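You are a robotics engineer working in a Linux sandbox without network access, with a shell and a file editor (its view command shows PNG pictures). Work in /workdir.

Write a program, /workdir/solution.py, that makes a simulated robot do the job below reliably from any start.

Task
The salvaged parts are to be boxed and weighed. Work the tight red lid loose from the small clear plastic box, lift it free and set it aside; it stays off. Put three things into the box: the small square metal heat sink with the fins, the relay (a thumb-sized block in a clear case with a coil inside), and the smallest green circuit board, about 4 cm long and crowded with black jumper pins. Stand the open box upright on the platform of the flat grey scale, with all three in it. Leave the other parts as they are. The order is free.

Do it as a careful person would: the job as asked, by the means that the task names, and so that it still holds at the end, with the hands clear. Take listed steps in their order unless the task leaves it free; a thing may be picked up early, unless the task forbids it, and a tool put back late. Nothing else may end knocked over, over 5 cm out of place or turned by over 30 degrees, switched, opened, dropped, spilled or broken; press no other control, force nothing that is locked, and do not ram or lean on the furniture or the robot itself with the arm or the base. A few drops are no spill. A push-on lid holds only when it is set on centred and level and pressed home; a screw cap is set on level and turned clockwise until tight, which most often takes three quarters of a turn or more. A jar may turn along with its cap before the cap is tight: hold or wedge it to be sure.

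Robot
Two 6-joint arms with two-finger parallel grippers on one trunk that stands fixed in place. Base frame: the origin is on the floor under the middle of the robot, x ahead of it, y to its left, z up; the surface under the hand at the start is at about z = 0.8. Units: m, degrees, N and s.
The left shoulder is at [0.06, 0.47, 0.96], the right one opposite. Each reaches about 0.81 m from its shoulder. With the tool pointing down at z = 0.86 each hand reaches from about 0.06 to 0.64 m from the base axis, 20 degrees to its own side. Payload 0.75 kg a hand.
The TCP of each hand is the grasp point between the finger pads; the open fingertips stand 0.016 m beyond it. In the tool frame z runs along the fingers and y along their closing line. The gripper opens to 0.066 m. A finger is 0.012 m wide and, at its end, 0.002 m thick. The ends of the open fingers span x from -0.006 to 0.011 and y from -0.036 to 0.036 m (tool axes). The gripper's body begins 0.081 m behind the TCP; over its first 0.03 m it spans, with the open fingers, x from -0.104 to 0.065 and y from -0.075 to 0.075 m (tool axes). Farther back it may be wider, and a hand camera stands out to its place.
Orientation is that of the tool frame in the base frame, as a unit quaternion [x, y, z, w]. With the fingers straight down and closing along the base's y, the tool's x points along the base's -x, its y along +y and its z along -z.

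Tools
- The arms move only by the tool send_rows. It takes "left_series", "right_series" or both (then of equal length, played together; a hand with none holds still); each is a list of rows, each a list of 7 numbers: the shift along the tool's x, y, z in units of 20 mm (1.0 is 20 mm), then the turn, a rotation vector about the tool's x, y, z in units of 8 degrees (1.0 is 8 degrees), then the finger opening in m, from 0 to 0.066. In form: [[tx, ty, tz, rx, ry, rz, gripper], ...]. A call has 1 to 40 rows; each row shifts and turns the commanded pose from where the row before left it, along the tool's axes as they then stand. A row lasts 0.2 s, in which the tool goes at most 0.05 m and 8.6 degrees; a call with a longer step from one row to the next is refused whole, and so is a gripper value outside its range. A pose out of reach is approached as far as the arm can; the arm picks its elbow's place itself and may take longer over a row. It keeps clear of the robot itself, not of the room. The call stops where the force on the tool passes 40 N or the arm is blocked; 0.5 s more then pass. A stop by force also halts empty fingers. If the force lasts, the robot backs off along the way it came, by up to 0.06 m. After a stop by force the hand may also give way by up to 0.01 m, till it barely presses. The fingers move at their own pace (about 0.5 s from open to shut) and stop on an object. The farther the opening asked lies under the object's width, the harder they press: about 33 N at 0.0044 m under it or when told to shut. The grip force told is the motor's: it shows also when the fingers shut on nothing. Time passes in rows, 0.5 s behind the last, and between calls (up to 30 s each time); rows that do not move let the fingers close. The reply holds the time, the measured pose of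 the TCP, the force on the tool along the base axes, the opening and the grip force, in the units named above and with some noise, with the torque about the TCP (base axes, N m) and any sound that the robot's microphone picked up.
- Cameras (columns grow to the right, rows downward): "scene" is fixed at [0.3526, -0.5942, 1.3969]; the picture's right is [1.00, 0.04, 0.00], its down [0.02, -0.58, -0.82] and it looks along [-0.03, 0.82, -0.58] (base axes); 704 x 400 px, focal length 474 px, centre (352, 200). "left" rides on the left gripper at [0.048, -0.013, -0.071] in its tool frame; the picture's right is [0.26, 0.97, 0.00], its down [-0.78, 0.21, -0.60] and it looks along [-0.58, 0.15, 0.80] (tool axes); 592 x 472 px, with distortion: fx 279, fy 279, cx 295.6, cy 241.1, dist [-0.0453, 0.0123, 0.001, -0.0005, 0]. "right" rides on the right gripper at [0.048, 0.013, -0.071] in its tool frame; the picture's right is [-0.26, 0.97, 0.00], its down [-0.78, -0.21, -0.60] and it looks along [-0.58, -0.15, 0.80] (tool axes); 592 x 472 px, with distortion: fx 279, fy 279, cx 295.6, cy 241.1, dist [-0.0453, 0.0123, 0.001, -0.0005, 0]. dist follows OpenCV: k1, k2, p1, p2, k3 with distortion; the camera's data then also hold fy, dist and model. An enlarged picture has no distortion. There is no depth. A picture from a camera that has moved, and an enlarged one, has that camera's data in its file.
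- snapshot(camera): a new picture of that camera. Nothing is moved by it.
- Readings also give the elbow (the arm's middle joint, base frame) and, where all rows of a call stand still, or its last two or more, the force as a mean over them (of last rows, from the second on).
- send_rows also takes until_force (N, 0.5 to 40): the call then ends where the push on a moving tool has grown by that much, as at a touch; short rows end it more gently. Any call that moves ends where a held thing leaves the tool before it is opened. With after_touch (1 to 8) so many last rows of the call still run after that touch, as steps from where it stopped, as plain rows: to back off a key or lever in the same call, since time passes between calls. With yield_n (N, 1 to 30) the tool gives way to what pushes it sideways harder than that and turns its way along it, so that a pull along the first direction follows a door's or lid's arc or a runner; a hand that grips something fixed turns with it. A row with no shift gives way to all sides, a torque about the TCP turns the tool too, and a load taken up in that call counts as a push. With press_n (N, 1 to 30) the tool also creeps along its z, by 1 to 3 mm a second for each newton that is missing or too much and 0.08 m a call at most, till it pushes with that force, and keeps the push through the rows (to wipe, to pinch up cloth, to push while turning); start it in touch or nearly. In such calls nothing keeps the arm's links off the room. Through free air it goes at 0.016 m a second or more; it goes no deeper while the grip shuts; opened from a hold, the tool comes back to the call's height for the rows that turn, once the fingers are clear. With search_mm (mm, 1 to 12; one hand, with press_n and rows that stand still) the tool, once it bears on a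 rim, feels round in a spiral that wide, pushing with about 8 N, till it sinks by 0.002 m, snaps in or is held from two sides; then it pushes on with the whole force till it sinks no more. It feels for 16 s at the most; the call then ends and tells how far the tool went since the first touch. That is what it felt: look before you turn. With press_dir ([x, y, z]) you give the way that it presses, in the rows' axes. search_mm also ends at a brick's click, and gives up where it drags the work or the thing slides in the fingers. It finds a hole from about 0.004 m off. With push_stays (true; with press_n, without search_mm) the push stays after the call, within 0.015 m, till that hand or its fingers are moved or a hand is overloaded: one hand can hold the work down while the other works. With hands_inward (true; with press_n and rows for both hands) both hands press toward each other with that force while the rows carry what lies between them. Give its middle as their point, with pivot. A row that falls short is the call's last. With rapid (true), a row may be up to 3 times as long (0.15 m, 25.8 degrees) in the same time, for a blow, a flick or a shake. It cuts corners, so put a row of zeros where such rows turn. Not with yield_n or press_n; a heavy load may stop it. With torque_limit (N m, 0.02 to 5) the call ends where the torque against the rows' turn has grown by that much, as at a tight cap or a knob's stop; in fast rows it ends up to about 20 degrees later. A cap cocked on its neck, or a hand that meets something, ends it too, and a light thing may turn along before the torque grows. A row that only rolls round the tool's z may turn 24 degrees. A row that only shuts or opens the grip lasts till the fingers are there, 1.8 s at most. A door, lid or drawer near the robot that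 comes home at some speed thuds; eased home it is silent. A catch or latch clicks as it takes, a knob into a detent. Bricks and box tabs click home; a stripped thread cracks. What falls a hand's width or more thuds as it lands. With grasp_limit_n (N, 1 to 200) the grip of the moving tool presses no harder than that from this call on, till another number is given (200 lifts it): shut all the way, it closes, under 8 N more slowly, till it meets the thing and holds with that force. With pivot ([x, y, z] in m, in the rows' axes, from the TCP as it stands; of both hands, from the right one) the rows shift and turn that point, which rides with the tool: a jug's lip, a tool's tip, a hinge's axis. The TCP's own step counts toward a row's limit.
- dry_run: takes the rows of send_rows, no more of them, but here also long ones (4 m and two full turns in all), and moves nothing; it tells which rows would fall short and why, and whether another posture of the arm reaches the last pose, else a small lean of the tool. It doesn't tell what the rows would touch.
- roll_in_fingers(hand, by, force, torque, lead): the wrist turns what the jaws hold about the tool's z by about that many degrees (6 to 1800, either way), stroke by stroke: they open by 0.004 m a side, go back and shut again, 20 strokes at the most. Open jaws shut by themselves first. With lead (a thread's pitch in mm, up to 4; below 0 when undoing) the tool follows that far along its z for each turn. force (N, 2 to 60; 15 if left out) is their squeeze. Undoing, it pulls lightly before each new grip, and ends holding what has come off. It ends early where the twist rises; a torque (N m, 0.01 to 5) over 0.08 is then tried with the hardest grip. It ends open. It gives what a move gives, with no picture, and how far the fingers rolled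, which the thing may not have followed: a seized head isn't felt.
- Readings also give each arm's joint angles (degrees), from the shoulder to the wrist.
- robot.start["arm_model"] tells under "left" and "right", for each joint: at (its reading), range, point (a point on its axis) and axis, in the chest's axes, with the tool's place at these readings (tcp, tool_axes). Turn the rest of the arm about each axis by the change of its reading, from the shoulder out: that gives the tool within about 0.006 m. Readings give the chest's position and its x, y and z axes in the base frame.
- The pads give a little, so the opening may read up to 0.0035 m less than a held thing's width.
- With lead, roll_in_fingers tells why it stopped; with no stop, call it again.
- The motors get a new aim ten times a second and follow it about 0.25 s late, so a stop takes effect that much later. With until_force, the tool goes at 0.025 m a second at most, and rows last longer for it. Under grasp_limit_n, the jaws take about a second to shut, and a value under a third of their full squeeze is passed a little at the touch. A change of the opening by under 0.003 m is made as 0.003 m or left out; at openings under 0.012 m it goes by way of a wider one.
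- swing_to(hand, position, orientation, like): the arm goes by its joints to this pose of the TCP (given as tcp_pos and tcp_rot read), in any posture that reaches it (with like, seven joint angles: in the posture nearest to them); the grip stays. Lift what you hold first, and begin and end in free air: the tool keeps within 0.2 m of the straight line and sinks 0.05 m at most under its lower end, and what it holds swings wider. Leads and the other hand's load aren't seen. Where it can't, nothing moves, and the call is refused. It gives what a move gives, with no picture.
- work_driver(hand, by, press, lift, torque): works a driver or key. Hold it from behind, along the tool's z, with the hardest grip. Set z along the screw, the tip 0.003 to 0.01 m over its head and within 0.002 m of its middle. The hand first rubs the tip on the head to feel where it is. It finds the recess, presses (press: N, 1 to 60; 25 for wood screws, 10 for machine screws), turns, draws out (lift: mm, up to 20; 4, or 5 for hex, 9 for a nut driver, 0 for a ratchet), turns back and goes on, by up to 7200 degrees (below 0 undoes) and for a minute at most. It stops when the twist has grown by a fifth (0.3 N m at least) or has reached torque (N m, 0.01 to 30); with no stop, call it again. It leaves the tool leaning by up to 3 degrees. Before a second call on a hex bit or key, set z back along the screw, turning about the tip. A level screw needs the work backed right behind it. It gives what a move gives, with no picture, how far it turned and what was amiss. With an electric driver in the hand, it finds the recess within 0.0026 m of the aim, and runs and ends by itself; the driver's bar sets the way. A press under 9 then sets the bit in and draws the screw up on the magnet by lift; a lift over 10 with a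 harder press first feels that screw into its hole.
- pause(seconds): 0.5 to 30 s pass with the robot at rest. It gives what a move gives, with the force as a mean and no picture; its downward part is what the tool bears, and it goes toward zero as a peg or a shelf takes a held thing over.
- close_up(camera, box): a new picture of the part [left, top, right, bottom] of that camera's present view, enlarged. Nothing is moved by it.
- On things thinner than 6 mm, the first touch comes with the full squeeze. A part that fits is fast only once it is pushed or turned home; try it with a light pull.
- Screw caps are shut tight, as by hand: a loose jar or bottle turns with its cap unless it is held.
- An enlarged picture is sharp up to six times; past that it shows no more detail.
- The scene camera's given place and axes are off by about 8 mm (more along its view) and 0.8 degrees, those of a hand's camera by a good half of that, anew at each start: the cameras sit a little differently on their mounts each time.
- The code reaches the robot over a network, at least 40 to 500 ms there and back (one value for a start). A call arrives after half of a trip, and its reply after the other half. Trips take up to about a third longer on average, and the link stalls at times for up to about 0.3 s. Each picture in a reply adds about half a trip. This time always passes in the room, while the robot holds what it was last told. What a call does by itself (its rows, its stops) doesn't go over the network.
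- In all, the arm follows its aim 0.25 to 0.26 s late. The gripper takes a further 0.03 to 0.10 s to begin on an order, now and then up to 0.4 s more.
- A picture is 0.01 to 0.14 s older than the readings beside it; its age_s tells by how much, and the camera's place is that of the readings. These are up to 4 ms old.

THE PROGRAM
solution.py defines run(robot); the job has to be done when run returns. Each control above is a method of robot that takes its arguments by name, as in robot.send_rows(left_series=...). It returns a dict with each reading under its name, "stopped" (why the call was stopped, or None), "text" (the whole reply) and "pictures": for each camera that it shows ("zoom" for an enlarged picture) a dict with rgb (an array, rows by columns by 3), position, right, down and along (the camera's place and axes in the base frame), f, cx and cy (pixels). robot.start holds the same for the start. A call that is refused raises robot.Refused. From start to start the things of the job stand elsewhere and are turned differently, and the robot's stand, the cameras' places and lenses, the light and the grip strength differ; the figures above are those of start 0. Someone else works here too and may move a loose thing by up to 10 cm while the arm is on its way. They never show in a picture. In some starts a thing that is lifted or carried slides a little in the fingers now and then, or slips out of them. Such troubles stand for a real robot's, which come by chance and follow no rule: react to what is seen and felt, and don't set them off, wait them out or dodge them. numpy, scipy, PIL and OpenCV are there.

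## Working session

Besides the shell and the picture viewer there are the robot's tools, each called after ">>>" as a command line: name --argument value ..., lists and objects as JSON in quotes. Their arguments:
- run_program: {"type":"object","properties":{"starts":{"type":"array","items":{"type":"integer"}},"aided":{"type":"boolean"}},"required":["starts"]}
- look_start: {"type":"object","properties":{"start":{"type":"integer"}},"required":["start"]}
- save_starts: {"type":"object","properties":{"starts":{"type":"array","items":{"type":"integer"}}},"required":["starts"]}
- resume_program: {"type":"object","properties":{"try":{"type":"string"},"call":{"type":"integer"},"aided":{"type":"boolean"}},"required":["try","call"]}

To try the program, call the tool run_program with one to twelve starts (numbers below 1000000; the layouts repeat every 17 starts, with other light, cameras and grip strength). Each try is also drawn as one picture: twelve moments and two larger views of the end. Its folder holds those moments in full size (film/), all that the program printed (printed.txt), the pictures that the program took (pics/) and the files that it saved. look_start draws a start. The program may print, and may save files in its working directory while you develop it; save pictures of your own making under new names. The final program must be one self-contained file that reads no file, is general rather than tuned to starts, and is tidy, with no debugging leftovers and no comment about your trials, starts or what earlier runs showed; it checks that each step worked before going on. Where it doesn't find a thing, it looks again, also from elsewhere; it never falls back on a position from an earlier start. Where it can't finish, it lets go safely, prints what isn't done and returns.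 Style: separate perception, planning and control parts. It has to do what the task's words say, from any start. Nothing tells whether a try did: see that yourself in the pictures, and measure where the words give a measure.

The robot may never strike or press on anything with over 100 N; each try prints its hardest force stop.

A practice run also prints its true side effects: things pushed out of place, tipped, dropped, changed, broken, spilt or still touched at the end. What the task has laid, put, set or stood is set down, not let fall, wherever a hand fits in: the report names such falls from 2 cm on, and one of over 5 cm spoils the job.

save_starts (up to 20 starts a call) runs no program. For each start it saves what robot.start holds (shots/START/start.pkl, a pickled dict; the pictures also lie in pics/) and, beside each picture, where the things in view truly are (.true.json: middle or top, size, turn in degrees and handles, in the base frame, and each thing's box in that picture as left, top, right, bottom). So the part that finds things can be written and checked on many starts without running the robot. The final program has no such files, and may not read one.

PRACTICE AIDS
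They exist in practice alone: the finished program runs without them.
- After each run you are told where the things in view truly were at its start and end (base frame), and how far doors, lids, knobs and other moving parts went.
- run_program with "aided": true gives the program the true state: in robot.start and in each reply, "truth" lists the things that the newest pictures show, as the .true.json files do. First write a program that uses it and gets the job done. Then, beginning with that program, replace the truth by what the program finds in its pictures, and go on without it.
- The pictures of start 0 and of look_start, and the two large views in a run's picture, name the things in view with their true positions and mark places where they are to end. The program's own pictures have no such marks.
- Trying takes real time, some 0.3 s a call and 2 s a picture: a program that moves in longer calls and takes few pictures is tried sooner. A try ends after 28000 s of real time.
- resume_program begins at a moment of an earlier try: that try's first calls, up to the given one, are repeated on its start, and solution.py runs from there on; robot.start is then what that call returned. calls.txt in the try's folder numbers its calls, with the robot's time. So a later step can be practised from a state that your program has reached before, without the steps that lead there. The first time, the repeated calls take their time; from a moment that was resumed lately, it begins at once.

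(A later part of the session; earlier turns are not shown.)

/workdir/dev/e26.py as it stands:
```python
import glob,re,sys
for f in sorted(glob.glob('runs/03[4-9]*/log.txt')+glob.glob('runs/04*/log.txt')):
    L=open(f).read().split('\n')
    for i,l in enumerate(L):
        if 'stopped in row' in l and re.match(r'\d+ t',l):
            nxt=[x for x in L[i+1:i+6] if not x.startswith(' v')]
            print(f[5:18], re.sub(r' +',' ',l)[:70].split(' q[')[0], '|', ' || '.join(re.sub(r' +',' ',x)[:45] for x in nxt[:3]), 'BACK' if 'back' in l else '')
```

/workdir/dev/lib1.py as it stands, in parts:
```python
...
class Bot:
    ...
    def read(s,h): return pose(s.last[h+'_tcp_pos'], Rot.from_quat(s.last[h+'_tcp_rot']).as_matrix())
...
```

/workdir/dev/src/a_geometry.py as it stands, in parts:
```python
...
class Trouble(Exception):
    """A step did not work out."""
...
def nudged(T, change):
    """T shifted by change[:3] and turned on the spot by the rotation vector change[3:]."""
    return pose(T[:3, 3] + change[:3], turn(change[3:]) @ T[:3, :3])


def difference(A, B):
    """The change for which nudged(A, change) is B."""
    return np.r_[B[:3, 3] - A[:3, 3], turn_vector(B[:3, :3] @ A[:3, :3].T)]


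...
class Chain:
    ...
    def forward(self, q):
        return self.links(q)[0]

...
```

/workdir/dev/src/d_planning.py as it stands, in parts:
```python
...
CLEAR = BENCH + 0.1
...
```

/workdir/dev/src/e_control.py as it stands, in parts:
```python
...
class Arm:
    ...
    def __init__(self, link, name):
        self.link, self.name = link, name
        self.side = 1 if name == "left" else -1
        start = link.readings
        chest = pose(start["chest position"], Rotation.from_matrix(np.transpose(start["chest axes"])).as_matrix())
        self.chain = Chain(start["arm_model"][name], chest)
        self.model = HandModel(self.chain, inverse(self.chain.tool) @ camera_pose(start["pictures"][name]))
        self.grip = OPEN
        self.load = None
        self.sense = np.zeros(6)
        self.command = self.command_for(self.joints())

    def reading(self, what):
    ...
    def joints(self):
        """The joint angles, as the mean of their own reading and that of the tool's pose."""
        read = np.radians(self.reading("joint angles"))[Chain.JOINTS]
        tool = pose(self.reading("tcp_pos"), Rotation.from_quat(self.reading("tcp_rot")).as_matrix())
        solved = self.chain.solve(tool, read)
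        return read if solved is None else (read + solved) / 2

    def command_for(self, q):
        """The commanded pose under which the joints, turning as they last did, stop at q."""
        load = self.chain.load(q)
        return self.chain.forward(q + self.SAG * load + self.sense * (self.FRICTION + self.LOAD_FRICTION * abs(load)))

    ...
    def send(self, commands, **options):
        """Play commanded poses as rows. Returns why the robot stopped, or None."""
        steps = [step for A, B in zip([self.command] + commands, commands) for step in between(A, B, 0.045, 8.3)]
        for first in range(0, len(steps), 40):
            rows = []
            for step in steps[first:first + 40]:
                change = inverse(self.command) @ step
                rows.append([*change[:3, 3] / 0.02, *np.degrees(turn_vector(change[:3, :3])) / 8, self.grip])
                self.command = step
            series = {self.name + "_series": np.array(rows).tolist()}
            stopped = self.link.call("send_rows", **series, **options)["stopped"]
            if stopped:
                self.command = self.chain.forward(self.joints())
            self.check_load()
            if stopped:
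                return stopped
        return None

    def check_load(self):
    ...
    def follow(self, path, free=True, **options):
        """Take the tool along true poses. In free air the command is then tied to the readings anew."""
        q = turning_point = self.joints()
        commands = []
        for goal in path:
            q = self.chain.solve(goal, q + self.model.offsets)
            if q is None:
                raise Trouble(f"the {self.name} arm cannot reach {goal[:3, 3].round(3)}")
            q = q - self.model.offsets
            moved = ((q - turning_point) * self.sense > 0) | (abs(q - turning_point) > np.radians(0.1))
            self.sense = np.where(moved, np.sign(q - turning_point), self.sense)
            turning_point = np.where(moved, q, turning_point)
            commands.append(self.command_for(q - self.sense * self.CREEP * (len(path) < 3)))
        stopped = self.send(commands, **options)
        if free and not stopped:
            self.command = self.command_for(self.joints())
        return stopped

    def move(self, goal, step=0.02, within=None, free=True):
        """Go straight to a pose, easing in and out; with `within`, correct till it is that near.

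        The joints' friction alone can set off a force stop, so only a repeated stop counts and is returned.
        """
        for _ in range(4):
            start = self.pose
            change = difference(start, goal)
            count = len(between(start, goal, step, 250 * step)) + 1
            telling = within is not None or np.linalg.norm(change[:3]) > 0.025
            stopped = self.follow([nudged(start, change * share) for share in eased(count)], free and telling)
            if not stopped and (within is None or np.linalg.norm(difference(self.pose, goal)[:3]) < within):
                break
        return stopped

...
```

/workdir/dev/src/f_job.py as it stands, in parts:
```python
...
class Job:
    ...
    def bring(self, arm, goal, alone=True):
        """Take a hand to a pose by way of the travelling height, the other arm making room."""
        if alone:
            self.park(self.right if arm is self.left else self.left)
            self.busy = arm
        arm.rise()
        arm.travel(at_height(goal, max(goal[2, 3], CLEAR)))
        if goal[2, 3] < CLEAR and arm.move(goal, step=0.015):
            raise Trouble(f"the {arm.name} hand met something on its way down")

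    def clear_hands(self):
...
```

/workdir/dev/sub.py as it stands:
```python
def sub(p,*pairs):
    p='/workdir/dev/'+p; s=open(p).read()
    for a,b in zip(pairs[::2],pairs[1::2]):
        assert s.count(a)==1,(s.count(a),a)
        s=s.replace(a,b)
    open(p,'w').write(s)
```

>>> run_program --starts '[225,215,230,231,232,233,234,235]' --aided true

```text
start 225: the program ran to its end; ended at 337 s after 163 calls; force stops 8, the hardest at 40 N; side effects: none; picture: runs/039_start225/film.png
truly, at the start (base frame, m): parts box middle [0.42, 0.08, 0.826], turned -90.0 degrees; heat sink middle [0.374, 0.247, 0.807], turned -154.0 degrees; jumper board middle [0.571, 0.187, 0.811], turned -93.0 degrees; clear relay middle [0.598, 0.092, 0.812], turned -83.0 degrees; parts scale pan top [0.398, -0.15, 0.818], turned -90.0 degrees; lid middle [0.42, 0.08, 0.851], turned -90.0 degrees; parts scale middle [0.38, -0.15, 0.809], turned -90.0 degrees; parts scale tare button middle [0.294, -0.205, 0.819], slid to -0.0 (shut 0.0, open 0.002); 20-pin memory chip marked 006 middle [0.554, 0.051, 0.805], turned -102.0 degrees; tin signal modulator middle [0.578, -0.043, 0.813], turned -98.0 degrees; 20-pin memory chip marked 005 middle [0.564, 0.05, 0.805], turned -112.0 degrees; red wire middle [0.581, -0.067, 0.803]; orange wire middle [0.589, -0.066, 0.805]; edge connector adapter middle [0.55, 0.102, 0.804], turned -95.0 degrees; 16-pin memory chip middle [0.578, 0.046, 0.805], turned -98.0 degrees; blue wire middle [0.59, -0.081, 0.804]
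truly, at the end (base frame, m): parts box middle [0.397, -0.145, 0.844], turned -91.0 degrees; heat sink middle [0.398, -0.142, 0.849], turned -90.0 degrees; jumper board middle [0.394, -0.126, 0.832], turned 0.0 degrees; clear relay middle [0.397, -0.171, 0.832], turned -91.0 degrees; parts scale pan top [0.398, -0.15, 0.818], turned -90.0 degrees; lid middle [0.332, 0.348, 0.818], turned -136.0 degrees; cell contact slider middle [0.55, -0.309, 0.839], slid to 0.0 (shut 0.0, open 0.007); parts scale tare button middle [0.294, -0.205, 0.819], slid to -0.0 (shut 0.0, open 0.002); cell tester load key middle [0.568, -0.359, 0.828], slid to -0.0 (shut 0.0, open 0.002); aa battery middle [0.56, -0.427, 0.807], turned 0.0 degrees; aa battery middle [0.56, -0.455, 0.807], turned 0.0 degrees; aa battery middle [0.56, -0.483, 0.807], turned 0.0 degrees; cell tester middle [0.58, -0.335, 0.821], turned -90.0 degrees; chip tester middle [0.595, 0.52, 0.828], turned -90.0 degrees; parts scale middle [0.38, -0.15, 0.809], turned -90.0 degrees; board with two cracked joints middle [0.58, -0.585, 0.805], turned -86.0 degrees
truly, parts that move: parts scale tare button slides from 0 (shut) to 2 (open) mm: -0 at the start, -0 to -0 on the way, -0 at the end; cell contact slider slides from 0 (shut) to 7 (open) mm: 0 at the start, 0 to 0 on the way, 0 at the end; cell tester load key slides from 0 (shut) to 2 (open) mm: -0 at the start, -0 to -0 on the way, -0 at the end; chip tester power switch slides from 0 (shut) to 12 (open) mm: 0 at the start, 0 to 0 on the way, 0 at the end; test socket lid turns from 0 (shut) to 105 (open) degrees: -0 at the start, -0 to -0 on the way, -0 at the end; chip tester test key slides from 0 (shut) to 2 (open) mm: -0 at the start, -0 to -0 on the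 way, -0 at the end

start 215: the program ran to its end; ended at 302 s after 153 calls; force stops 3, the hardest at 40 N; side effects: none; picture: runs/039_start215/film.png
truly, at the start (base frame, m): parts box middle [0.47, 0.13, 0.826], turned -90.0 degrees; heat sink middle [0.444, 0.362, 0.807], turned 55.0 degrees; jumper board middle [0.599, 0.253, 0.811], turned 120.0 degrees; clear relay middle [0.648, 0.142, 0.812], turned -83.0 degrees; parts scale pan top [0.448, -0.1, 0.818], turned -90.0 degrees; parts scale tare button middle [0.344, -0.155, 0.819], slid to -0.0 (shut 0.0, open 0.002); parts scale middle [0.43, -0.1, 0.809], turned -90.0 degrees; lid middle [0.47, 0.13, 0.851], turned -90.0 degrees; edge connector adapter middle [0.6, 0.152, 0.804], turned -95.0 degrees; 20-pin memory chip marked 006 middle [0.604, 0.101, 0.805], turned -102.0 degrees; tin signal modulator middle [0.628, 0.007, 0.813], turned -98.0 degrees; red wire middle [0.631, -0.017, 0.803]; 20-pin memory chip marked 005 middle [0.614, 0.1, 0.805], turned -112.0 degrees; orange wire middle [0.639, -0.016, 0.805]; blue wire middle [0.64, -0.031, 0.804]; 16-pin memory chip middle [0.628, 0.096, 0.805], turned -98.0 degrees
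truly, at the end (base frame, m): parts box middle [0.445, -0.101, 0.844], turned -93.0 degrees; heat sink middle [0.444, -0.1, 0.849], turned 88.0 degrees; jumper board middle [0.444, -0.083, 0.832], turned -179.0 degrees; clear relay middle [0.442, -0.125, 0.832], turned -94.0 degrees; parts scale pan top [0.448, -0.1, 0.818], turned -90.0 degrees; lid middle [0.338, 0.248, 0.818], turned -93.0 degrees; parts scale tare button middle [0.344, -0.155, 0.819], slid to -0.0 (shut 0.0, open 0.002); chip tester power switch middle [0.617, 0.544, 0.845], slid to 0.0 (shut 0.0, open 0.012); aa battery middle [0.61, -0.433, 0.807], turned 0.0 degrees; aa battery middle [0.61, -0.405, 0.807], turned 0.0 degrees; aa battery middle [0.61, -0.377, 0.807], turned 0.0 degrees; cell contact slider middle [0.6, -0.259, 0.839], slid to 0.0 (shut 0.0, open 0.007); cell tester load key middle [0.618, -0.309, 0.828], slid to -0.0 (shut 0.0, open 0.002); chip tester test key middle [0.618, 0.612, 0.84], slid to -0.0 (shut 0.0, open 0.002); cell tester middle [0.63, -0.285, 0.821], turned -90.0 degrees; board with two cracked joints middle [0.63, -0.535, 0.805], turned -86.0 degrees
truly, parts that move: parts scale tare button slides from 0 (shut) to 2 (open) mm: -0 at the start, -0 to -0 on the way, -0 at the end; cell contact slider slides from 0 (shut) to 7 (open) mm: 0 at the start, 0 to 0 on the way, 0 at the end; chip tester power switch slides from 0 (shut) to 12 (open) mm: 0 at the start, 0 to 0 on the way, 0 at the end; chip tester test key slides from 0 (shut) to 2 (open) mm: -0 at the start, -0 to -0 on the way, -0 at the end; test socket lid turns from 0 (shut) to 105 (open) degrees: -0 at the start, -0 to -0 on the way, -0 at the end; cell tester load key slides from 0 (shut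) to 2 (open) mm: -0 at the start, -0 to -0 on the way, -0 at the end

start 230: the program ran to its end; ended at 317 s after 156 calls; force stops 0; side effects: none; picture: runs/039_start230/film.png
truly, at the start (base frame, m): parts box middle [0.42, 0.13, 0.826], turned -90.0 degrees; heat sink middle [0.343, 0.358, 0.807], turned -147.0 degrees; jumper board middle [0.552, 0.216, 0.811], turned 103.0 degrees; clear relay middle [0.598, 0.142, 0.812], turned -83.0 degrees; parts scale pan top [0.398, -0.1, 0.818], turned -90.0 degrees; parts scale middle [0.38, -0.1, 0.809], turned -90.0 degrees; lid middle [0.42, 0.13, 0.851], turned -90.0 degrees; parts scale tare button middle [0.294, -0.155, 0.819], slid to -0.0 (shut 0.0, open 0.002); chip tester power switch middle [0.567, 0.544, 0.845], slid to 0.0 (shut 0.0, open 0.012); chip tester test key middle [0.568, 0.612, 0.84], slid to -0.0 (shut 0.0, open 0.002); chip tester middle [0.595, 0.57, 0.828], turned -90.0 degrees; test socket lid middle [0.613, 0.606, 0.853], turned to -0.0 degrees (shut 0.0, open 105.0); tin signal modulator middle [0.578, 0.007, 0.813], turned -98.0 degrees; 20-pin memory chip marked 006 middle [0.554, 0.1, 0.805], turned -102.0 degrees; red wire middle [0.581, -0.017, 0.803]; 20-pin memory chip marked 005 middle [0.564, 0.099, 0.805], turned -112.0 degrees
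truly, at the end (base frame, m): parts box middle [0.397, -0.097, 0.844], turned -167.0 degrees; heat sink middle [0.4, -0.099, 0.849], turned -160.0 degrees; jumper board middle [0.414, -0.091, 0.832], turned 105.0 degrees; clear relay middle [0.376, -0.102, 0.832], turned -167.0 degrees; parts scale pan top [0.398, -0.1, 0.818], turned -90.0 degrees; lid middle [0.375, 0.486, 0.818], turned -121.0 degrees; chip tester power switch middle [0.567, 0.544, 0.845], slid to 0.0 (shut 0.0, open 0.012); aa battery middle [0.56, -0.433, 0.807], turned 0.0 degrees; aa battery middle [0.56, -0.405, 0.807], turned 0.0 degrees; aa battery middle [0.56, -0.377, 0.807], turned 0.0 degrees; cell contact slider middle [0.55, -0.259, 0.839], slid to 0.0 (shut 0.0, open 0.007); cell tester load key middle [0.568, -0.309, 0.828], slid to -0.0 (shut 0.0, open 0.002); parts scale tare button middle [0.294, -0.155, 0.819], slid to -0.0 (shut 0.0, open 0.002); chip tester test key middle [0.568, 0.612, 0.84], slid to -0.0 (shut 0.0, open 0.002); chip tester middle [0.595, 0.57, 0.828], turned -90.0 degrees; cell tester middle [0.58, -0.285, 0.821], turned -90.0 degrees
truly, parts that move: parts scale tare button slides from 0 (shut) to 2 (open) mm: -0 at the start, -0 to -0 on the way, -0 at the end; chip tester power switch slides from 0 (shut) to 12 (open) mm: 0 at the start, 0 to 0 on the way, 0 at the end; chip tester test key slides from 0 (shut) to 2 (open) mm: -0 at the start, -0 to -0 on the way, -0 at the end; test socket lid turns from 0 (shut) to 105 (open) degrees: -0 at the start, -0 to -0 on the way, -0 at the end; cell contact slider slides from 0 (shut) to 7 (open) mm: 0 at the start, 0 to 0 on the way, 0 at the end; cell tester load key slides from 0 (shut) to 2 (open)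 mm: -0 at the start, -0 to -0 on the way, -0 at the end; coil voltage dial turns from 0 (shut) to 240 (open) degrees: 0 at the start, 0 to 0 on the way, 0 at the end

start 231: the program ran to its end; ended at 305 s after 153 calls; force stops 0; side effects: none; picture: runs/039_start231/film.png
truly, at the start (base frame, m): parts box middle [0.42, 0.08, 0.826], turned -90.0 degrees; heat sink middle [0.405, 0.228, 0.807], turned 146.0 degrees; jumper board middle [0.557, 0.192, 0.811], turned 10.0 degrees; clear relay middle [0.598, 0.092, 0.812], turned -83.0 degrees; parts scale pan top [0.398, -0.15, 0.818], turned -90.0 degrees; lid middle [0.42, 0.08, 0.851], turned -90.0 degrees; parts scale middle [0.38, -0.15, 0.809], turned -90.0 degrees; parts scale tare button middle [0.294, -0.205, 0.819], slid to -0.0 (shut 0.0, open 0.002); 20-pin memory chip marked 006 middle [0.554, 0.051, 0.805], turned -102.0 degrees; tin signal modulator middle [0.578, -0.043, 0.813], turned -98.0 degrees; 20-pin memory chip marked 005 middle [0.564, 0.05, 0.805], turned -112.0 degrees; red wire middle [0.581, -0.067, 0.803]; edge connector adapter middle [0.55, 0.102, 0.804], turned -95.0 degrees; 16-pin memory chip middle [0.578, 0.046, 0.805], turned -98.0 degrees; orange wire middle [0.589, -0.066, 0.805]; blue wire middle [0.59, -0.081, 0.804]
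truly, at the end (base frame, m): parts box middle [0.397, -0.151, 0.844], turned -94.0 degrees; heat sink middle [0.398, -0.15, 0.849], turned 177.0 degrees; jumper board middle [0.396, -0.136, 0.832], turned -2.0 degrees; clear relay middle [0.398, -0.178, 0.832], turned -94.0 degrees; parts scale pan top [0.398, -0.15, 0.818], turned -90.0 degrees; lid middle [0.301, 0.223, 0.818], turned -93.0 degrees; parts scale tare button middle [0.294, -0.205, 0.819], slid to -0.0 (shut 0.0, open 0.002); cell contact slider middle [0.55, -0.309, 0.839], slid to 0.0 (shut 0.0, open 0.007); cell tester load key middle [0.568, -0.359, 0.828], slid to -0.0 (shut 0.0, open 0.002); aa battery middle [0.56, -0.427, 0.807], turned 0.0 degrees; aa battery middle [0.56, -0.455, 0.807], turned 0.0 degrees; aa battery middle [0.56, -0.483, 0.807], turned 0.0 degrees; cell tester middle [0.58, -0.335, 0.821], turned -90.0 degrees; parts scale middle [0.38, -0.15, 0.809], turned -90.0 degrees; chip tester middle [0.595, 0.52, 0.828], turned -90.0 degrees; test socket lid middle [0.613, 0.556, 0.853], turned to -0.0 degrees (shut 0.0, open 105.0)
truly, parts that move: parts scale tare button slides from 0 (shut) to 2 (open) mm: -0 at the start, -0 to -0 on the way, -0 at the end; test socket lid turns from 0 (shut) to 105 (open) degrees: -0 at the start, -0 to -0 on the way, -0 at the end; cell contact slider slides from 0 (shut) to 7 (open) mm: 0 at the start, 0 to 0 on the way, 0 at the end; chip tester power switch slides from 0 (shut) to 12 (open) mm: 0 at the start, 0 to 0 on the way, 0 at the end; cell tester load key slides from 0 (shut) to 2 (open) mm: -0 at the start, -0 to -0 on the way, -0 at the end; chip tester test key slides from 0 (shut) to 2 (open) mm: -0 at the start, -0 to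 -0 on the way, -0 at the end

start 232: the program ran to its end; ended at 341 s after 152 calls; force stops 0; side effects: none; picture: runs/039_start232/film.png
truly, at the start (base frame, m): parts box middle [0.47, 0.13, 0.826], turned -90.0 degrees; heat sink middle [0.444, 0.362, 0.807], turned 55.0 degrees; jumper board middle [0.599, 0.253, 0.811], turned 120.0 degrees; clear relay middle [0.648, 0.142, 0.812], turned -83.0 degrees; parts scale pan top [0.448, -0.1, 0.818], turned -90.0 degrees; parts scale tare button middle [0.344, -0.155, 0.819], slid to -0.0 (shut 0.0, open 0.002); parts scale middle [0.43, -0.1, 0.809], turned -90.0 degrees; lid middle [0.47, 0.13, 0.851], turned -90.0 degrees; tin signal modulator middle [0.628, 0.007, 0.813], turned -98.0 degrees; red wire middle [0.631, -0.017, 0.803]; 20-pin memory chip marked 006 middle [0.604, 0.101, 0.805], turned -102.0 degrees; orange wire middle [0.639, -0.016, 0.805]; blue wire middle [0.64, -0.031, 0.804]; 20-pin memory chip marked 005 middle [0.614, 0.1, 0.805], turned -112.0 degrees; black wire middle [0.651, -0.022, 0.807]; cell contact slider middle [0.6, -0.259, 0.839], slid to 0.0 (shut 0.0, open 0.007)
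truly, at the end (base frame, m): parts box middle [0.444, -0.1, 0.844], turned -94.0 degrees; heat sink middle [0.446, -0.101, 0.849], turned 86.0 degrees; jumper board middle [0.444, -0.081, 0.832], turned 177.0 degrees; clear relay middle [0.442, -0.124, 0.832], turned -96.0 degrees; parts scale pan top [0.448, -0.1, 0.818], turned -90.0 degrees; lid middle [0.34, 0.268, 0.818], turned -94.0 degrees; parts scale tare button middle [0.344, -0.155, 0.819], slid to -0.0 (shut 0.0, open 0.002); chip tester power switch middle [0.617, 0.544, 0.845], slid to 0.0 (shut 0.0, open 0.012); aa battery middle [0.61, -0.433, 0.807], turned 0.0 degrees; aa battery middle [0.61, -0.405, 0.807], turned 0.0 degrees; aa battery middle [0.61, -0.377, 0.807], turned 0.0 degrees; cell contact slider middle [0.6, -0.259, 0.839], slid to 0.0 (shut 0.0, open 0.007); cell tester load key middle [0.618, -0.309, 0.828], slid to -0.0 (shut 0.0, open 0.002); cell tester middle [0.63, -0.285, 0.821], turned -90.0 degrees; board with two cracked joints middle [0.63, -0.535, 0.805], turned -86.0 degrees; parts scale middle [0.43, -0.1, 0.809], turned -90.0 degrees
truly, parts that move: parts scale tare button slides from 0 (shut) to 2 (open) mm: -0 at the start, -0 to -0 on the way, -0 at the end; cell contact slider slides from 0 (shut) to 7 (open) mm: 0 at the start, 0 to 0 on the way, 0 at the end; chip tester power switch slides from 0 (shut) to 12 (open) mm: 0 at the start, 0 to 0 on the way, 0 at the end; cell tester load key slides from 0 (shut) to 2 (open) mm: -0 at the start, -0 to -0 on the way, -0 at the end; chip tester test key slides from 0 (shut) to 2 (open) mm: -0 at the start, -0 to -0 on the way, -0 at the end; test socket lid turns from 0 (shut) to 105 (open) degrees: -0 at the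 start, -0 to -0 on the way, -0 at the end

start 233: the program ran to its end; ended at 297 s after 149 calls; force stops 1, the hardest at 40 N; side effects: none; picture: runs/039_start233/film.png
truly, at the start (base frame, m): parts box middle [0.47, 0.13, 0.826], turned -90.0 degrees; heat sink middle [0.401, 0.382, 0.807], turned 166.0 degrees; jumper board middle [0.617, 0.232, 0.811], turned -104.0 degrees; clear relay middle [0.648, 0.142, 0.812], turned -83.0 degrees; parts scale pan top [0.448, -0.1, 0.818], turned -90.0 degrees; parts scale tare button middle [0.344, -0.155, 0.819], slid to -0.0 (shut 0.0, open 0.002); parts scale middle [0.43, -0.1, 0.809], turned -90.0 degrees; lid middle [0.47, 0.13, 0.851], turned -90.0 degrees; 20-pin memory chip marked 006 middle [0.604, 0.101, 0.805], turned -102.0 degrees; tin signal modulator middle [0.628, 0.007, 0.813], turned -98.0 degrees; red wire middle [0.631, -0.017, 0.803]; 20-pin memory chip marked 005 middle [0.614, 0.1, 0.805], turned -112.0 degrees; orange wire middle [0.639, -0.016, 0.805]; blue wire middle [0.64, -0.031, 0.804]; edge connector adapter middle [0.6, 0.152, 0.804], turned -95.0 degrees; 16-pin memory chip middle [0.628, 0.096, 0.805], turned -98.0 degrees
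truly, at the end (base frame, m): parts box middle [0.445, -0.102, 0.844], turned -88.0 degrees; heat sink middle [0.451, -0.099, 0.849], turned 164.0 degrees; jumper board middle [0.461, -0.089, 0.832], turned -88.0 degrees; clear relay middle [0.454, -0.124, 0.832], turned -83.0 degrees; parts scale pan top [0.448, -0.1, 0.818], turned -90.0 degrees; lid middle [0.397, 0.509, 0.818], turned -138.0 degrees; parts scale tare button middle [0.344, -0.155, 0.819], slid to -0.0 (shut 0.0, open 0.002); aa battery middle [0.61, -0.405, 0.807], turned 0.0 degrees; aa battery middle [0.61, -0.433, 0.807], turned 0.0 degrees; aa battery middle [0.61, -0.377, 0.807], turned 0.0 degrees; cell contact slider middle [0.6, -0.259, 0.839], slid to 0.0 (shut 0.0, open 0.007); cell tester load key middle [0.618, -0.309, 0.828], slid to -0.0 (shut 0.0, open 0.002); chip tester test key middle [0.618, 0.612, 0.84], slid to -0.0 (shut 0.0, open 0.002); cell tester middle [0.63, -0.285, 0.821], turned -90.0 degrees; chip tester middle [0.645, 0.57, 0.828], turned -90.0 degrees; board with two cracked joints middle [0.63, -0.535, 0.805], turned -86.0 degrees
truly, parts that move: parts scale tare button slides from 0 (shut) to 2 (open) mm: -0 at the start, -0 to -0 on the way, -0 at the end; chip tester test key slides from 0 (shut) to 2 (open) mm: -0 at the start, -0 to -0 on the way, -0 at the end; test socket lid turns from 0 (shut) to 105 (open) degrees: -0 at the start, -0 to -0 on the way, -0 at the end; cell contact slider slides from 0 (shut) to 7 (open) mm: 0 at the start, 0 to 0 on the way, 0 at the end; chip tester power switch slides from 0 (shut) to 12 (open) mm: 0 at the start, 0 to 0 on the way, 0 at the end; cell tester load key slides from 0 (shut) to 2 (open) mm: -0 at the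 start, -0 to -0 on the way, -0 at the end; coil voltage dial turns from 0 (shut) to 240 (open) degrees: 0 at the start, 0 to 0 on the way, 0 at the end

start 234: the program ran to its end; ended at 384 s after 159 calls; force stops 4, the hardest at 40 N; side effects: none; picture: runs/039_start234/film.png
truly, at the start (base frame, m): parts box middle [0.42, 0.08, 0.826], turned -90.0 degrees; heat sink middle [0.421, 0.323, 0.807], turned 51.0 degrees; jumper board middle [0.56, 0.223, 0.811], turned 60.0 degrees; clear relay middle [0.598, 0.092, 0.812], turned -83.0 degrees; parts scale pan top [0.398, -0.15, 0.818], turned -90.0 degrees; parts scale middle [0.38, -0.15, 0.809], turned -90.0 degrees; parts scale tare button middle [0.294, -0.205, 0.819], slid to -0.0 (shut 0.0, open 0.002); lid middle [0.42, 0.08, 0.851], turned -90.0 degrees; tin signal modulator middle [0.578, -0.043, 0.813], turned -98.0 degrees; red wire middle [0.581, -0.067, 0.803]; orange wire middle [0.589, -0.066, 0.805]; blue wire middle [0.59, -0.081, 0.804]; 20-pin memory chip marked 006 middle [0.554, 0.051, 0.805], turned -102.0 degrees; black wire middle [0.601, -0.072, 0.807]; black wire middle [0.602, -0.084, 0.808]; 20-pin memory chip marked 005 middle [0.564, 0.05, 0.805], turned -112.0 degrees
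truly, at the end (base frame, m): parts box middle [0.398, -0.151, 0.844], turned -91.0 degrees; heat sink middle [0.403, -0.143, 0.849], turned 100.0 degrees; jumper board middle [0.393, -0.13, 0.832], turned 3.0 degrees; clear relay middle [0.396, -0.173, 0.832], turned -89.0 degrees; parts scale pan top [0.398, -0.15, 0.818], turned -90.0 degrees; lid middle [0.298, 0.205, 0.818], turned -108.0 degrees; parts scale tare button middle [0.294, -0.205, 0.819], slid to -0.0 (shut 0.0, open 0.002); cell contact slider middle [0.55, -0.309, 0.839], slid to 0.0 (shut 0.0, open 0.007); cell tester load key middle [0.568, -0.359, 0.828], slid to -0.0 (shut 0.0, open 0.002); aa battery middle [0.56, -0.427, 0.807], turned 0.0 degrees; aa battery middle [0.56, -0.455, 0.807], turned 0.0 degrees; aa battery middle [0.56, -0.483, 0.807], turned 0.0 degrees; cell tester middle [0.58, -0.335, 0.821], turned -90.0 degrees; parts scale middle [0.38, -0.15, 0.809], turned -90.0 degrees; chip tester middle [0.595, 0.52, 0.828], turned -90.0 degrees; board with two cracked joints middle [0.58, -0.585, 0.805], turned -86.0 degrees
truly, parts that move: parts scale tare button slides from 0 (shut) to 2 (open) mm: -0 at the start, -0 to -0 on the way, -0 at the end; cell contact slider slides from 0 (shut) to 7 (open) mm: 0 at the start, 0 to 0 on the way, 0 at the end; cell tester load key slides from 0 (shut) to 2 (open) mm: -0 at the start, -0 to -0 on the way, -0 at the end; chip tester power switch slides from 0 (shut) to 12 (open) mm: 0 at the start, 0 to 0 on the way, 0 at the end; test socket lid turns from 0 (shut) to 105 (open) degrees: -0 at the start, -0 to -0 on the way, -0 at the end; chip tester test key slides from 0 (shut) to 2 (open) mm: -0 at the start, -0 to -0 on the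 way, -0 at the end

start 235: the program ran to its end; ended at 346 s after 174 calls; force stops 0; side effects: none; picture: runs/039_start235/film.png
truly, at the start (base frame, m): parts box middle [0.42, -0.02, 0.826], turned -90.0 degrees; heat sink middle [0.382, 0.253, 0.807], turned -175.0 degrees; jumper board middle [0.537, 0.071, 0.811], turned -87.0 degrees; clear relay middle [0.598, -0.008, 0.812], turned -83.0 degrees; parts scale pan top [0.398, -0.25, 0.818], turned -90.0 degrees; parts scale middle [0.38, -0.25, 0.809], turned -90.0 degrees; lid middle [0.42, -0.02, 0.851], turned -90.0 degrees; parts scale tare button middle [0.294, -0.305, 0.819], slid to -0.0 (shut 0.0, open 0.002); tin signal modulator middle [0.578, -0.143, 0.813], turned -98.0 degrees; 20-pin memory chip marked 006 middle [0.554, -0.049, 0.805], turned -102.0 degrees; red wire middle [0.581, -0.167, 0.803]; orange wire middle [0.589, -0.166, 0.805]; 20-pin memory chip marked 005 middle [0.564, -0.05, 0.805], turned -112.0 degrees; blue wire middle [0.59, -0.181, 0.804]; black wire middle [0.601, -0.172, 0.807]; black wire middle [0.602, -0.184, 0.808]
truly, at the end (base frame, m): parts box middle [0.397, -0.251, 0.844], turned -91.0 degrees; heat sink middle [0.397, -0.251, 0.849], turned -179.0 degrees; jumper board middle [0.398, -0.236, 0.832], turned -7.0 degrees; clear relay middle [0.4, -0.275, 0.832], turned -92.0 degrees; parts scale pan top [0.398, -0.25, 0.818], turned -90.0 degrees; parts scale tare button middle [0.294, -0.305, 0.819], slid to -0.0 (shut 0.0, open 0.002); parts scale middle [0.38, -0.25, 0.809], turned -90.0 degrees; cell contact slider middle [0.55, -0.409, 0.839], slid to 0.0 (shut 0.0, open 0.007); cell tester load key middle [0.568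, -0.459, 0.828], slid to -0.0 (shut 0.0, open 0.002); cell tester middle [0.58, -0.435, 0.821], turned -90.0 degrees; aa battery middle [0.56, -0.527, 0.807], turned 0.0 degrees; aa battery middle [0.56, -0.555, 0.807], turned 0.0 degrees; aa battery middle [0.56, -0.583, 0.807], turned 0.0 degrees; lid middle [0.293, 0.119, 0.818], turned -93.0 degrees; blue wire middle [0.59, -0.181, 0.804]; red wire middle [0.581, -0.167, 0.803]
truly, parts that move: parts scale tare button slides from 0 (shut) to 2 (open) mm: -0 at the start, -0 to -0 on the way, -0 at the end; cell contact slider slides from 0 (shut) to 7 (open) mm: 0 at the start, 0 to 0 on the way, 0 at the end; cell tester load key slides from 0 (shut) to 2 (open) mm: -0 at the start, -0 to -0 on the way, -0 at the end; chip tester power switch slides from 0 (shut) to 12 (open) mm: 0 at the start, 0 to 0 on the way, 0 at the end; chip tester test key slides from 0 (shut) to 2 (open) mm: -0 at the start, -0 to -0 on the way, -0 at the end; test socket lid turns from 0 (shut) to 105 (open) degrees: -0 at the start, -0 to -0 on the way, -0 at the end
```

```bash
cd /workdir && python3 dev/sum.py 'runs/039*' | cut -c1-400; sed -i "s#runs/03\[4-9\]\*/log.txt')+glob.glob('runs/04\*/log.txt')#'+sys.argv[1]+'/log.txt')#" dev/e26.py; python3 dev/e26.py 'runs/039*' | cut -c1-200
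```

```text
039_start215 boxT0.81 heat E0.82 relayE1.01 {'weigh': 4} stop@107 | stop@108 | stop@109
039_start225 heat E1.02 {'weigh': 4} stop@140 | stop@141 | stop@151 | stop@152 | stop@153 | stop@154 | stop@155 | stop@156
039_start230 boxE1.04 heat E0.91 {'lower_into_box:circuit board': 6} v30 circuit board DOUBT 0.00 best 0.00 d[  0.1 -93.2] | 99 circuit board seems to have been moved. | err v45 box 12.,-9.9
039_start231 heat E0.89 scaleE1.05 {'lower_into_box:circuit board': 4} 
039_start232 boxE1.06 heat E1.09  fall lid 14
039_start233 boxE1.04 heat E0.84 {'weigh': 5} stop@105
039_start234 heat E0.82  stop@88 | stop@89 | stop@90 | stop@91
039_start235 boxE1.02 heat E1.01 relayE1.09  v26 box DOUBT 0.69 best 0.69 d[-0.8  0.3] | 90 box seems to have been moved.
039_start215/ 107 t219 L n14 p[592.2 244.6 898.7] pitch89 F[-33 13 -6] w26.2/21 |  err [126.3 96.1 -1.3 -3.5 -1.3 -55.8] || 108 t220 L n13 p[591.3 242.9 909.1] pitch90 F ||  err [125.4 94.4 9.1 -3.5 -
039_start215/ 108 t220 L n13 p[591.3 242.9 909.1] pitch90 F[-34 13 -6] w26.2/22 |  err [125.4 94.4 9.1 -3.5 -2.6 -53.7] || 109 t222 L n13 p[589.3 240.7 918. ] pitch89 F ||  err [123.4 92.2 18. -3.5 -3
039_start215/ 109 t222 L n13 p[589.3 240.7 918. ] pitch89 F[-34 13 -7] w26.2/22 |  err [123.4 92.2 18. -3.5 -3.5 -52.1] || 110 t225 L n13 p[470.2 148.3 906.8] pitch87 F ||  err [ 4.3 -0.2 6.8 -0.6 -1.
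039_start225/ 140 t295 R n3 p[377. 80.8 882.5] pitch74 F[-11 -22 -6] w66.0/0 |  err [-0.7 -0.3 3.5 -0.2 0.4 -0.2] || 141 t296 R n2 p[379.4 83.4 900.5] pitch72 F[- ||  err [ 1.7 2.2 21.5 1.3 -0.7 -0.2]
039_start225/ 141 t296 R n2 p[379.4 83.4 900.5] pitch72 F[-11 -24 -3] w66.0/0 |  err [ 1.7 2.2 21.5 1.3 -0.7 -0.2] || 142 t298 R n3 p[377.7 80.4 876.6] pitch73 F[1 ||  err [-0. -0.8 -2.4 0.3 -0.3 -0.2
039_start225/ 151 t310 R n17 p[380.1 79.5 902.4] pitch73 F[-17 -33 -5] w4.2/25 |  err [ 29.4 228.5 8.4 0.7 -0.2 -0.4] || 152 t311 R n17 p[379. 76.9 901.4] pitch73 F[- ||  err [ 28.4 225.9 7.4 0.4 -0.2
039_start225/ 152 t311 R n17 p[379. 76.9 901.4] pitch73 F[-16 -30 -4] w4.2/25 |  err [ 28.4 225.9 7.4 0.4 -0.2 -0.1] || 153 t312 R n17 p[379.8 74. 905. ] pitch73 F[- ||  err [ 29.2 223. 11. 0.9 -0.3 -
039_start225/ 153 t312 R n17 p[379.8 74. 905. ] pitch73 F[-18 -33 -6] w4.2/25 |  err [ 29.2 223. 11. 0.9 -0.3 -0.3] || 154 t313 R n17 p[378.7 70.1 908.2] pitch72 F[ ||  err [ 28.1 219. 14.2 1.4 -0.7 -
039_start225/ 154 t313 R n17 p[378.7 70.1 908.2] pitch72 F[-15 -32 -6] w4.2/25 |  err [ 28.1 219. 14.2 1.4 -0.7 -0.1] || 155 t315 R n40 p[378.6 68.9 913.3] pitch72 F[ ||  err [ 27.9 217.9 51.3 1.8 -0.
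039_start225/ 155 t315 R n40 p[378.6 68.9 913.3] pitch72 F[-14 -27 -7] w4.2/26 |  err [ 27.9 217.9 51.3 1.8 -0.8 -0.2] || 156 t316 R n40 p[378.2 68.8 922.3] pitch71 F[ ||  err [ 27.6 217.8 60.3 2.6 -1
039_start225/ 156 t316 R n40 p[378.2 68.8 922.3] pitch71 F[-13 -26 -5] w4.2/25 |  err [ 27.6 217.8 60.3 2.6 -1.1 -0.1] || 157 t325 R n40 p[ 353.5 -133.4 869.6] pitch72 || 158 t327 R n7 p[ 352.6 -142.4
039_start233/ 105 t221 L n7 p[607. 224.5 900.7] pitch83 F[-32 15 -5] w37.5/33 |  err [136.2 76.5 0.7 -8.7 -5.9 -13.5] || 106 t223 L n7 p[474.8 147.3 906.3] pitch83 F[ ||  err [ 4.1 -0.7 6.3 -0.6 -0.7 
039_start234/ 88 t226 L n8 p[584.7 91.8 908.8] pitch62 F[-27 24 -5] w25.4/33 |  err [166.2 30.6 8.8 7.2 -23.5 11.1] || 89 t228 L n7 p[578.4 91.8 912.1] pitch63 F[-2 ||  err [159.9 30.6 12.1 6.6 -22.5 
039_start234/ 89 t228 L n7 p[578.4 91.8 912.1] pitch63 F[-27 24 -4] w25.4/33 |  err [159.9 30.6 12.1 6.6 -22.5 10.9] || 90 t229 L n7 p[571. 90.6 915.5] pitch64 F[-26 ||  err [152.4 29.4 15.5 6.2 -21.8
039_start234/ 90 t229 L n7 p[571. 90.6 915.5] pitch64 F[-26 23 -5] w25.4/33 |  err [152.4 29.4 15.5 6.2 -21.8 10.1] || 91 t230 L n7 p[559.5 87.1 924.8] pitch65 F[-2 ||  err [141. 25.8 24.8 5.1 -20.3 9
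039_start234/ 91 t230 L n7 p[559.5 87.1 924.8] pitch65 F[-24 22 -5] w25.4/33 |  err [141. 25.8 24.8 5.1 -20.3 9.3] || 92 t233 L n6 p[419.9 60.2 903.5] pitch81 F[ 2 ||  err [ 1.4 -1. 3.5 -0.6 -1.3 0.4]
```

```bash
cd /workdir && python3 - <<'E'
exec(open('dev/sub.py').read())
sub('src/e_control.py',
'''        self.sense = np.zeros(6)
        self.command''','''        self.sense = np.zeros(6)
        self.halted = False
        self.command''',
'''            if stopped:
                self.command = self.chain.forward(self.joints())
''','''            if stopped:
                self.command, self.halted = self.chain.forward(self.joints()), True
''',
'''        """Take the tool along true poses. In free air the command is then tied to the readings anew."""
        q = turning_point = self.joints()
        commands = []
        for goal in path:
''','''        """Take the tool along true poses. In free air the command is then tied to the readings anew.

        A stop wipes out the allowance for sag and friction; it is faded in over half of the next path.
        """
        q = turning_point = self.joints()
        lacking = difference(self.command_for(q), self.command) * self.halted
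        commands, self.halted = [], False
        for goal, fade in zip(path, np.linspace(1, -1, len(path) + 1)[1:].clip(0)):
''',
'''            commands.append(self.command_for(q - self.sense * self.CREEP * (len(path) < 3)))
''','''            commands.append(nudged(self.command_for(q - self.sense * self.CREEP * (len(path) < 3)), lacking * fade))
''',
'''        The joints' friction alone can set off a force stop, so only a repeated stop counts and is returned.
''','''        The joints' friction alone can set off a force stop, so only a repeated stop counts.
        In free air that is a mishap; else it is returned.
''',
'''                break
        return stopped
''','''                break
        if stopped and free:
            raise Trouble(f"the {self.name} arm is blocked")
        return stopped
''')
sub('src/f_job.py','''        if goal[2, 3] < CLEAR and arm.move(goal, step=0.015):
            raise Trouble(f"the {arm.name} hand met something on its way down")
''','''        if goal[2, 3] < CLEAR:
            arm.move(goal, step=0.015)
''')
E
grep -n "options" dev/src/e_control.py; cat dev/harness.py | head -60; ls shots | head -30; sed -n '/## \/weigh/,$p' runs/039_start230/log.txt | grep -v err | cut -c1-170 | sed -E 's/ +/ /g' | tail -12
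```

```text
90:    def send(self, commands, **options):
100:            stopped = self.link.call("send_rows", **series, **options)["stopped"]
115:    def follow(self, path, free=True, **options):
132:        stopped = self.send(commands, **options)
class Pop(Exception): pass
class Rig:
    def __init__(s,robot):
        s.b=b=Bot(robot); s.T=truth(robot.start); s.c0=np.array(s.T['lid']['centre']); s.upd()
        s0=b.report
        def rep(h):
            s0(h); s.hs+=heard(b.last); 
            if 'truth' in b.last: s.T.update(truth(b.last))
        s.hs=''; b.report=rep
        b.calib('left'); b.calib('right'); s.latched=True; s.n=0
    def upd(s): s.L=lidpose(s.T['lid']); s.yaw=s.T['lid']['yaw']
    def P(s,*p): return app(s.L,np.array(p)/1000)
    def D(s,*p): return s.L[:3,:3]@np.array(p)/1000
    def state(s):
        b=s.b; Lb=inv(lidpose(s.T['parts box'])); o=''
        for h in('left','right'):
            t=b.true(h)
            o+='%s%s p%.0f w%.0f/%.0f F%s '%(h[0].upper(),(app(Lb,t[:3,3])*1000).round().astype(int),np.degrees(-np.arcsin(t[2,2])),b.last[h+'_gripper_width']*1000,b.last[h+'_finger_force'],np.round(b.last[h+'_wrist_force']).astype(int))
        a,l=s.T['parts box'],s.T['lid']
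        return o+'b%d/t%d/y%d l%d/t%d'%(round(a['centre'][2]*1000)-800,a['tilt'],a['yaw']+90,round(l['centre'][2]*1000)-800,l['tilt'])
    def check(s,tag=''):
        s.tag=tag; log('    STATE',tag,s.state())
        if 'pop' in s.hs or s.b.last['stopped']: raise Pop()
    def ready(s,pitch=35):
        b=s.b; s.upd(); s.RR=aim(s.yaw+180,40)
        b.goto('left',s.P(0,130,130),aim(s.yaw,55),g=0.066); b.goto('right',s.P(0,-105,55),s.RR,g=0.066)
        b.goto('left',s.P(0,102,55),aim(s.yaw,pitch))
        b.locate('left',s.L); b.locate('right',s.L)
        if s.n==0: b.go_on('right',s.P(0,-98,50),s.RR,fix=1); b.locate('right',s.L)
        s.n+=1; s.hs=''
    def flap(s,z=44):
        s.b.go_on('right',s.P(0,-70,z),s.RR,fix=1,step=0.01); s.b.send('right',g=0,hold=4)
    def resync(s,h):
        t=s.b.true(h); s.b.swing(h,t[:3,3]+[0,0,0.02],t[:3,:3])
    def reset(s):
        b=s.b; s.upd()
        if b.last['left_finger_force']>8 or b.grip['left']==0 and b.last['left_gripper_width']>0.01: b.send('left',g=0.066,hold=3)
        for h,g in(('left',None),('right',0.066)):
            if g: b.send(h,g=g,hold=3); s.upd()
            sg=1 if h=='left' else -1; t=b.true(h)[:3,3]
            b.go_on(h,t+s.D(0,40*sg,2),step=0.01)
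            if b.last['stopped']: b.go_on(h,t+s.D(0,40*sg,2),step=0.01)
            b.goto(h,s.P(0,120*sg,85 if sg>0 else 70),aim(s.yaw+(0 if sg>0 else 180),45))
        if s.hs.rfind('pop')>s.hs.rfind('snap'):
            s.upd(); b.goto('left',s.P(0,110,140),aim(s.yaw,55),g=0)
            b.goto('left',s.P(0,0,125),aim(-45,85)); b.go_on('left',s.P(0,0,84),fix=1)
            for k in range(5):
                b.shift('left',[0,0,-0.016 if k==0 else -0.005],step=0.004)
                if s.hs.rfind('pop')<s.hs.rfind('snap') or b.last['stopped']: break
            b.goto('left',s.P(0,0,145),aim(-45,85)); b.goto('left',s.P(0,130,130),aim(s.yaw,55),g=0.066)
            if s.hs.rfind('pop')>s.hs.rfind('snap'): return False
        s.upd(); e=s.c0-s.T['lid']['centre']
        if s.T['lid']['tilt']>3: return False
        if np.linalg.norm(e[:2])>0.012 or abs(s.yaw+90)>5:
            s.RR=aim(s.yaw+180,40); b.goto('right',s.P(0,-102,52),s.RR); b.locate('right',s.L); s.flap()
            b.go_on('right',b.true('right')[:3,3]+[0,0,0.006],fix=2)
            s.upd(); s.L=pose([s.c0[0],s.c0[1],0.8]); b.go_on('right',s.P(0,-70,50),aim(90,40),fix=1,step=0.01)
            b.go_on('right',s.P(0,-70,44),aim(90,40),fix=2); b.send('right',g=0.066,hold=3); b.go_on('right',s.P(0,-112,52))
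        return True
    def tilt(s,h,deg,axis,tip=(0,0,0.016),**kw):
0
1
10
11
12
13
14
15
16
2
3
4
5
6
7
8
9
147 t293 L n5 p[385.9 143.6 845.7] pitch74 F[ 3 -2 6] w20.0/0 q[ 53 31 89 -20 64 149] 
148 t295 L n4 p[386.3 144.3 845. ] pitch74 F[-5 8 4] w4.1/33 q[ 53 31 89 -20 64 149] box[421 140 826 y-92 t0] hs[415 141 831 y-93 t4] jb[420 158 814 y180 t0] rl[
149 t297 L n8 p[386. 143.4 890.9] pitch74 F[ 0 1 -11] w3.8/33 q[ 53 28 85 -20 71 146] box[420 139 871 y-92 t2] hs[414 140 876 y-93 t4] jb[418 158 858 y179 t2] 
150 t302 L n21 p[394.5 -57.8 894.2] pitch74 F[-17 32 -5] w3.8/33 q[ 62 54 37 -12 76 75] box[398 -95 874 y-167 t3] hs[397 -89 880 y-167 t4] jb[415 -88 862 y105 t
151 t304 L n8 p[393.3 -59.8 864.9] pitch74 F[ 4 -9 8] w3.8/33 q[ 62 54 41 -12 70 76] box[397 -98 845 y-167 t2] hs[396 -91 851 y-167 t4] jb[414 -91 833 y105 t2] r
152 t306 L n4 p[393.2 -59.7 863.4] pitch74 F[-2 5 4] w19.7/0 q[ 62 55 41 -12 70 76] box[397 -97 844 y-167 t0] hs[400 -99 849 y-160 t3] jb[414 -91 832 y105 t0] r
153 t308 L n6 p[393.8 -59.7 909.7] pitch73 F[-2 6 -8] w19.7/0 q[ 62 53 35 -11 77 75] 
154 t311 L n16 p[343.4 -34.6 946.3] pitch75 F[ 12 -22 1] w65.8/0 q[62 37 57 -3 71 2] 
155 close_up left 
 v45 box SEEN 1.04/0.85 [ 410. -104.4 809. ] y-76 t0 h53 d[12. -9.9]
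156 t317 L n20 p[ 331. 418.7 1081.7] pitch90 F[ 1 -1 -9] w65.8/0 q[ 12 -15 102 -3 94 10] 
!! 156 Done.
```

```bash
cd /workdir && cat dev/e25.py | head -40; cat dev/show.py; cat dev/vw.py | head -30
```

```text
exec(open('/workdir/dev/vw.py').read())
import glob
class R: start=pickle.load(open('shots/0/start.pkl','rb'))
link=Link(R); arms=[Arm(link,'left'),Arm(link,'right')]; ims=[]
for r in sorted(sum([glob.glob(g) for g in sys.argv[1:]],[])):
    V=load(r); B=[v for v in V if v.stage=='/calibrate']; L=[v for v in V if v.stage==''][0]; lid=tp(L,'lid'); t=time.time()
    fb=FreeBench(B+[L],lid[:3,3]+[-.03,.22,0])
    grasps=[(arm,s,g) for s,g in flap_grasps(lid) for arm in arms if within_reach(arm.model,s,g)]
    im=np.uint8(np.clip(fb.room/.12*255,0,255)); im=np.dstack([im]*3); im[fb.room==0]=(80,0,0); im=cv2.resize(im,None,fx=2,fy=2)
    for m,(arm,s,g) in itertools.product((.035,.025,.015,.005),grasps):
        rest=lid_rest(arm.model,fb,lid,g,lid,m)
        if rest is not None:
            T=rest@inverse(g)@lid; print(r[-8:],m,arm.name,'pitch%.0f'%np.degrees(np.arcsin(-g[2,2])),mm(T[:2,3]-lid[:2,3]),'%.0f'%yaw_of(T),'%.1fs'%(time.time()-t))
            for P,c in((apply(T,LID[0]),(255,0,0)),(apply(rest,HAND_UNDERSIDE),(0,255,0)),(apply(rest,HAND_BODY),(0,255,255))): cv2.polylines(im,[cv2.convexHull(np.int32(fb.top.cells(P)*2))],True,c)
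            break
    else: print(r,'NONE')
    ims.append(im[:520,170:400])
sheet(ims,8,'/tmp/a.png',.8)
# show.py run:index:name ...   draws the best sighting (magenta) and the best one away from it (yellow)
exec(open('/workdir/dev/vw.py').read())
import glob
FS={'box':find_box,'scale':find_scale,'hs':find_heat_sink,'rl':find_relay,'jb':find_board,'lid':find_lid}
ims=[]
for a in sys.argv[1:]:
    r,i,n=a.split(':'); v=unpack(pickle.load(open(sorted(glob.glob('runs/*start'+r))[-1]+'/views.pkl','rb'))['views'][int(i)]); im=gam(v.rgb)
    if n:
        c=v.on_level(np.array(v.rgb.shape[1::-1])*[.5,.42],.801)[0]; S=sorted(FS[n](v,c,.13),key=lambda s:-s.clarity)
        S=S[:1]+[s for s in S if distance(s.pose,S[0].pose[:3,3])>.02][:1]
        for f,col in zip(S,((255,0,255),(255,255,0))):
            a+=' %.2f'%f.clarity
            for z in(0,f.size[2]): lines(im,v,apply(f.pose,rectangle(*f.size[:2]/2,z)),col)
    im[grown(v.hidden,1)&~v.hidden]=0,255,255
    cv2.putText(im,a,(4,16),0,.55,(255,255,0),1); ims.append(im)
sheet(ims,min(3,len(ims)),'/tmp/a.png',.8)
import sys
exec(open('/workdir/solution.py').read())
def load(d): return [unpack(x) for x in pickle.load(open(d+'/views.pkl','rb'))['views']]
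def gam(im,g=.7): return np.uint8(255*(np.clip(im,0,255)/255.)**g)
def sheet(ims,n,out,s=1.0):
    h=max(i.shape[0] for i in ims); w=max(i.shape[1] for i in ims); ims=[cv2.copyMakeBorder(i,0,h-i.shape[0],0,w-i.shape[1],0) for i in ims]
    ims+=[ims[0]*0]*(-len(ims)%n); im=np.vstack([np.hstack(ims[i:i+n]) for i in range(0,len(ims),n)])
    cv2.imwrite(out,cv2.resize(im,None,fx=s,fy=s,interpolation=cv2.INTER_AREA)[...,::-1])
def corners(t):
    T=pose(t['centre'],about_z(t['yaw'])); return apply(T,np.array(list(itertools.product((-.5,.5),repeat=3)))*t['size'])
def drawbox(im,v,t,col=(255,0,255)):
    uv=v.project(corners(t))-.5
    for a,b in itertools.combinations(range(8),2):
        if bin(a^b).count('1')==1: cv2.line(im,np.int32(uv[a]*16),np.int32(uv[b]*16),col,1,cv2.LINE_AA,4)
def tp(v,name):
    n,dy=NAMES[name]; t=v.T.get(n)
    if t is None: return None
    return flat_pose(*(np.array(t['centre'][:2])+v.off[:2]),t['yaw']+dy,t['foot_top_z'][0] if name!='lid' else .8)
def crop(v,p,r,s=3):
    c=v.project(p)[0]; h=int(r*v.focal/np.linalg.norm(p-v.pose[:3,3])); x,y=int(c[0])-h,int(c[1])-h
    w=View.__new__(View); w.__dict__.update(v.__dict__); k=s*100/(2*h) ; M=np.array([[k,0,-x*k+(k-1)/2],[0,k,-y*k+(k-1)/2]])
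    w.rgb=cv2.warpAffine(v.rgb,M,(s*100,s*100),flags=cv2.INTER_CUBIC); w.focal=v.focal*k; w.centre=(v.centre-[x,y])*k; w.hidden=cv2.warpAffine(np.uint8(v.hidden),M,(s*100,s*100))>0
    return w
def lines(im,v,pts,col=(255,0,255),closed=True):
    cv2.polylines(im,[np.int32((v.project(pts)-.5)*16)],closed,col,1,cv2.LINE_AA,4)
def dots(im,v,pts,col=(255,0,255)):
    for u in v.project(pts)-.5: cv2.circle(im,np.int32(u*16),16,col,-1,cv2.LINE_AA,4)
```

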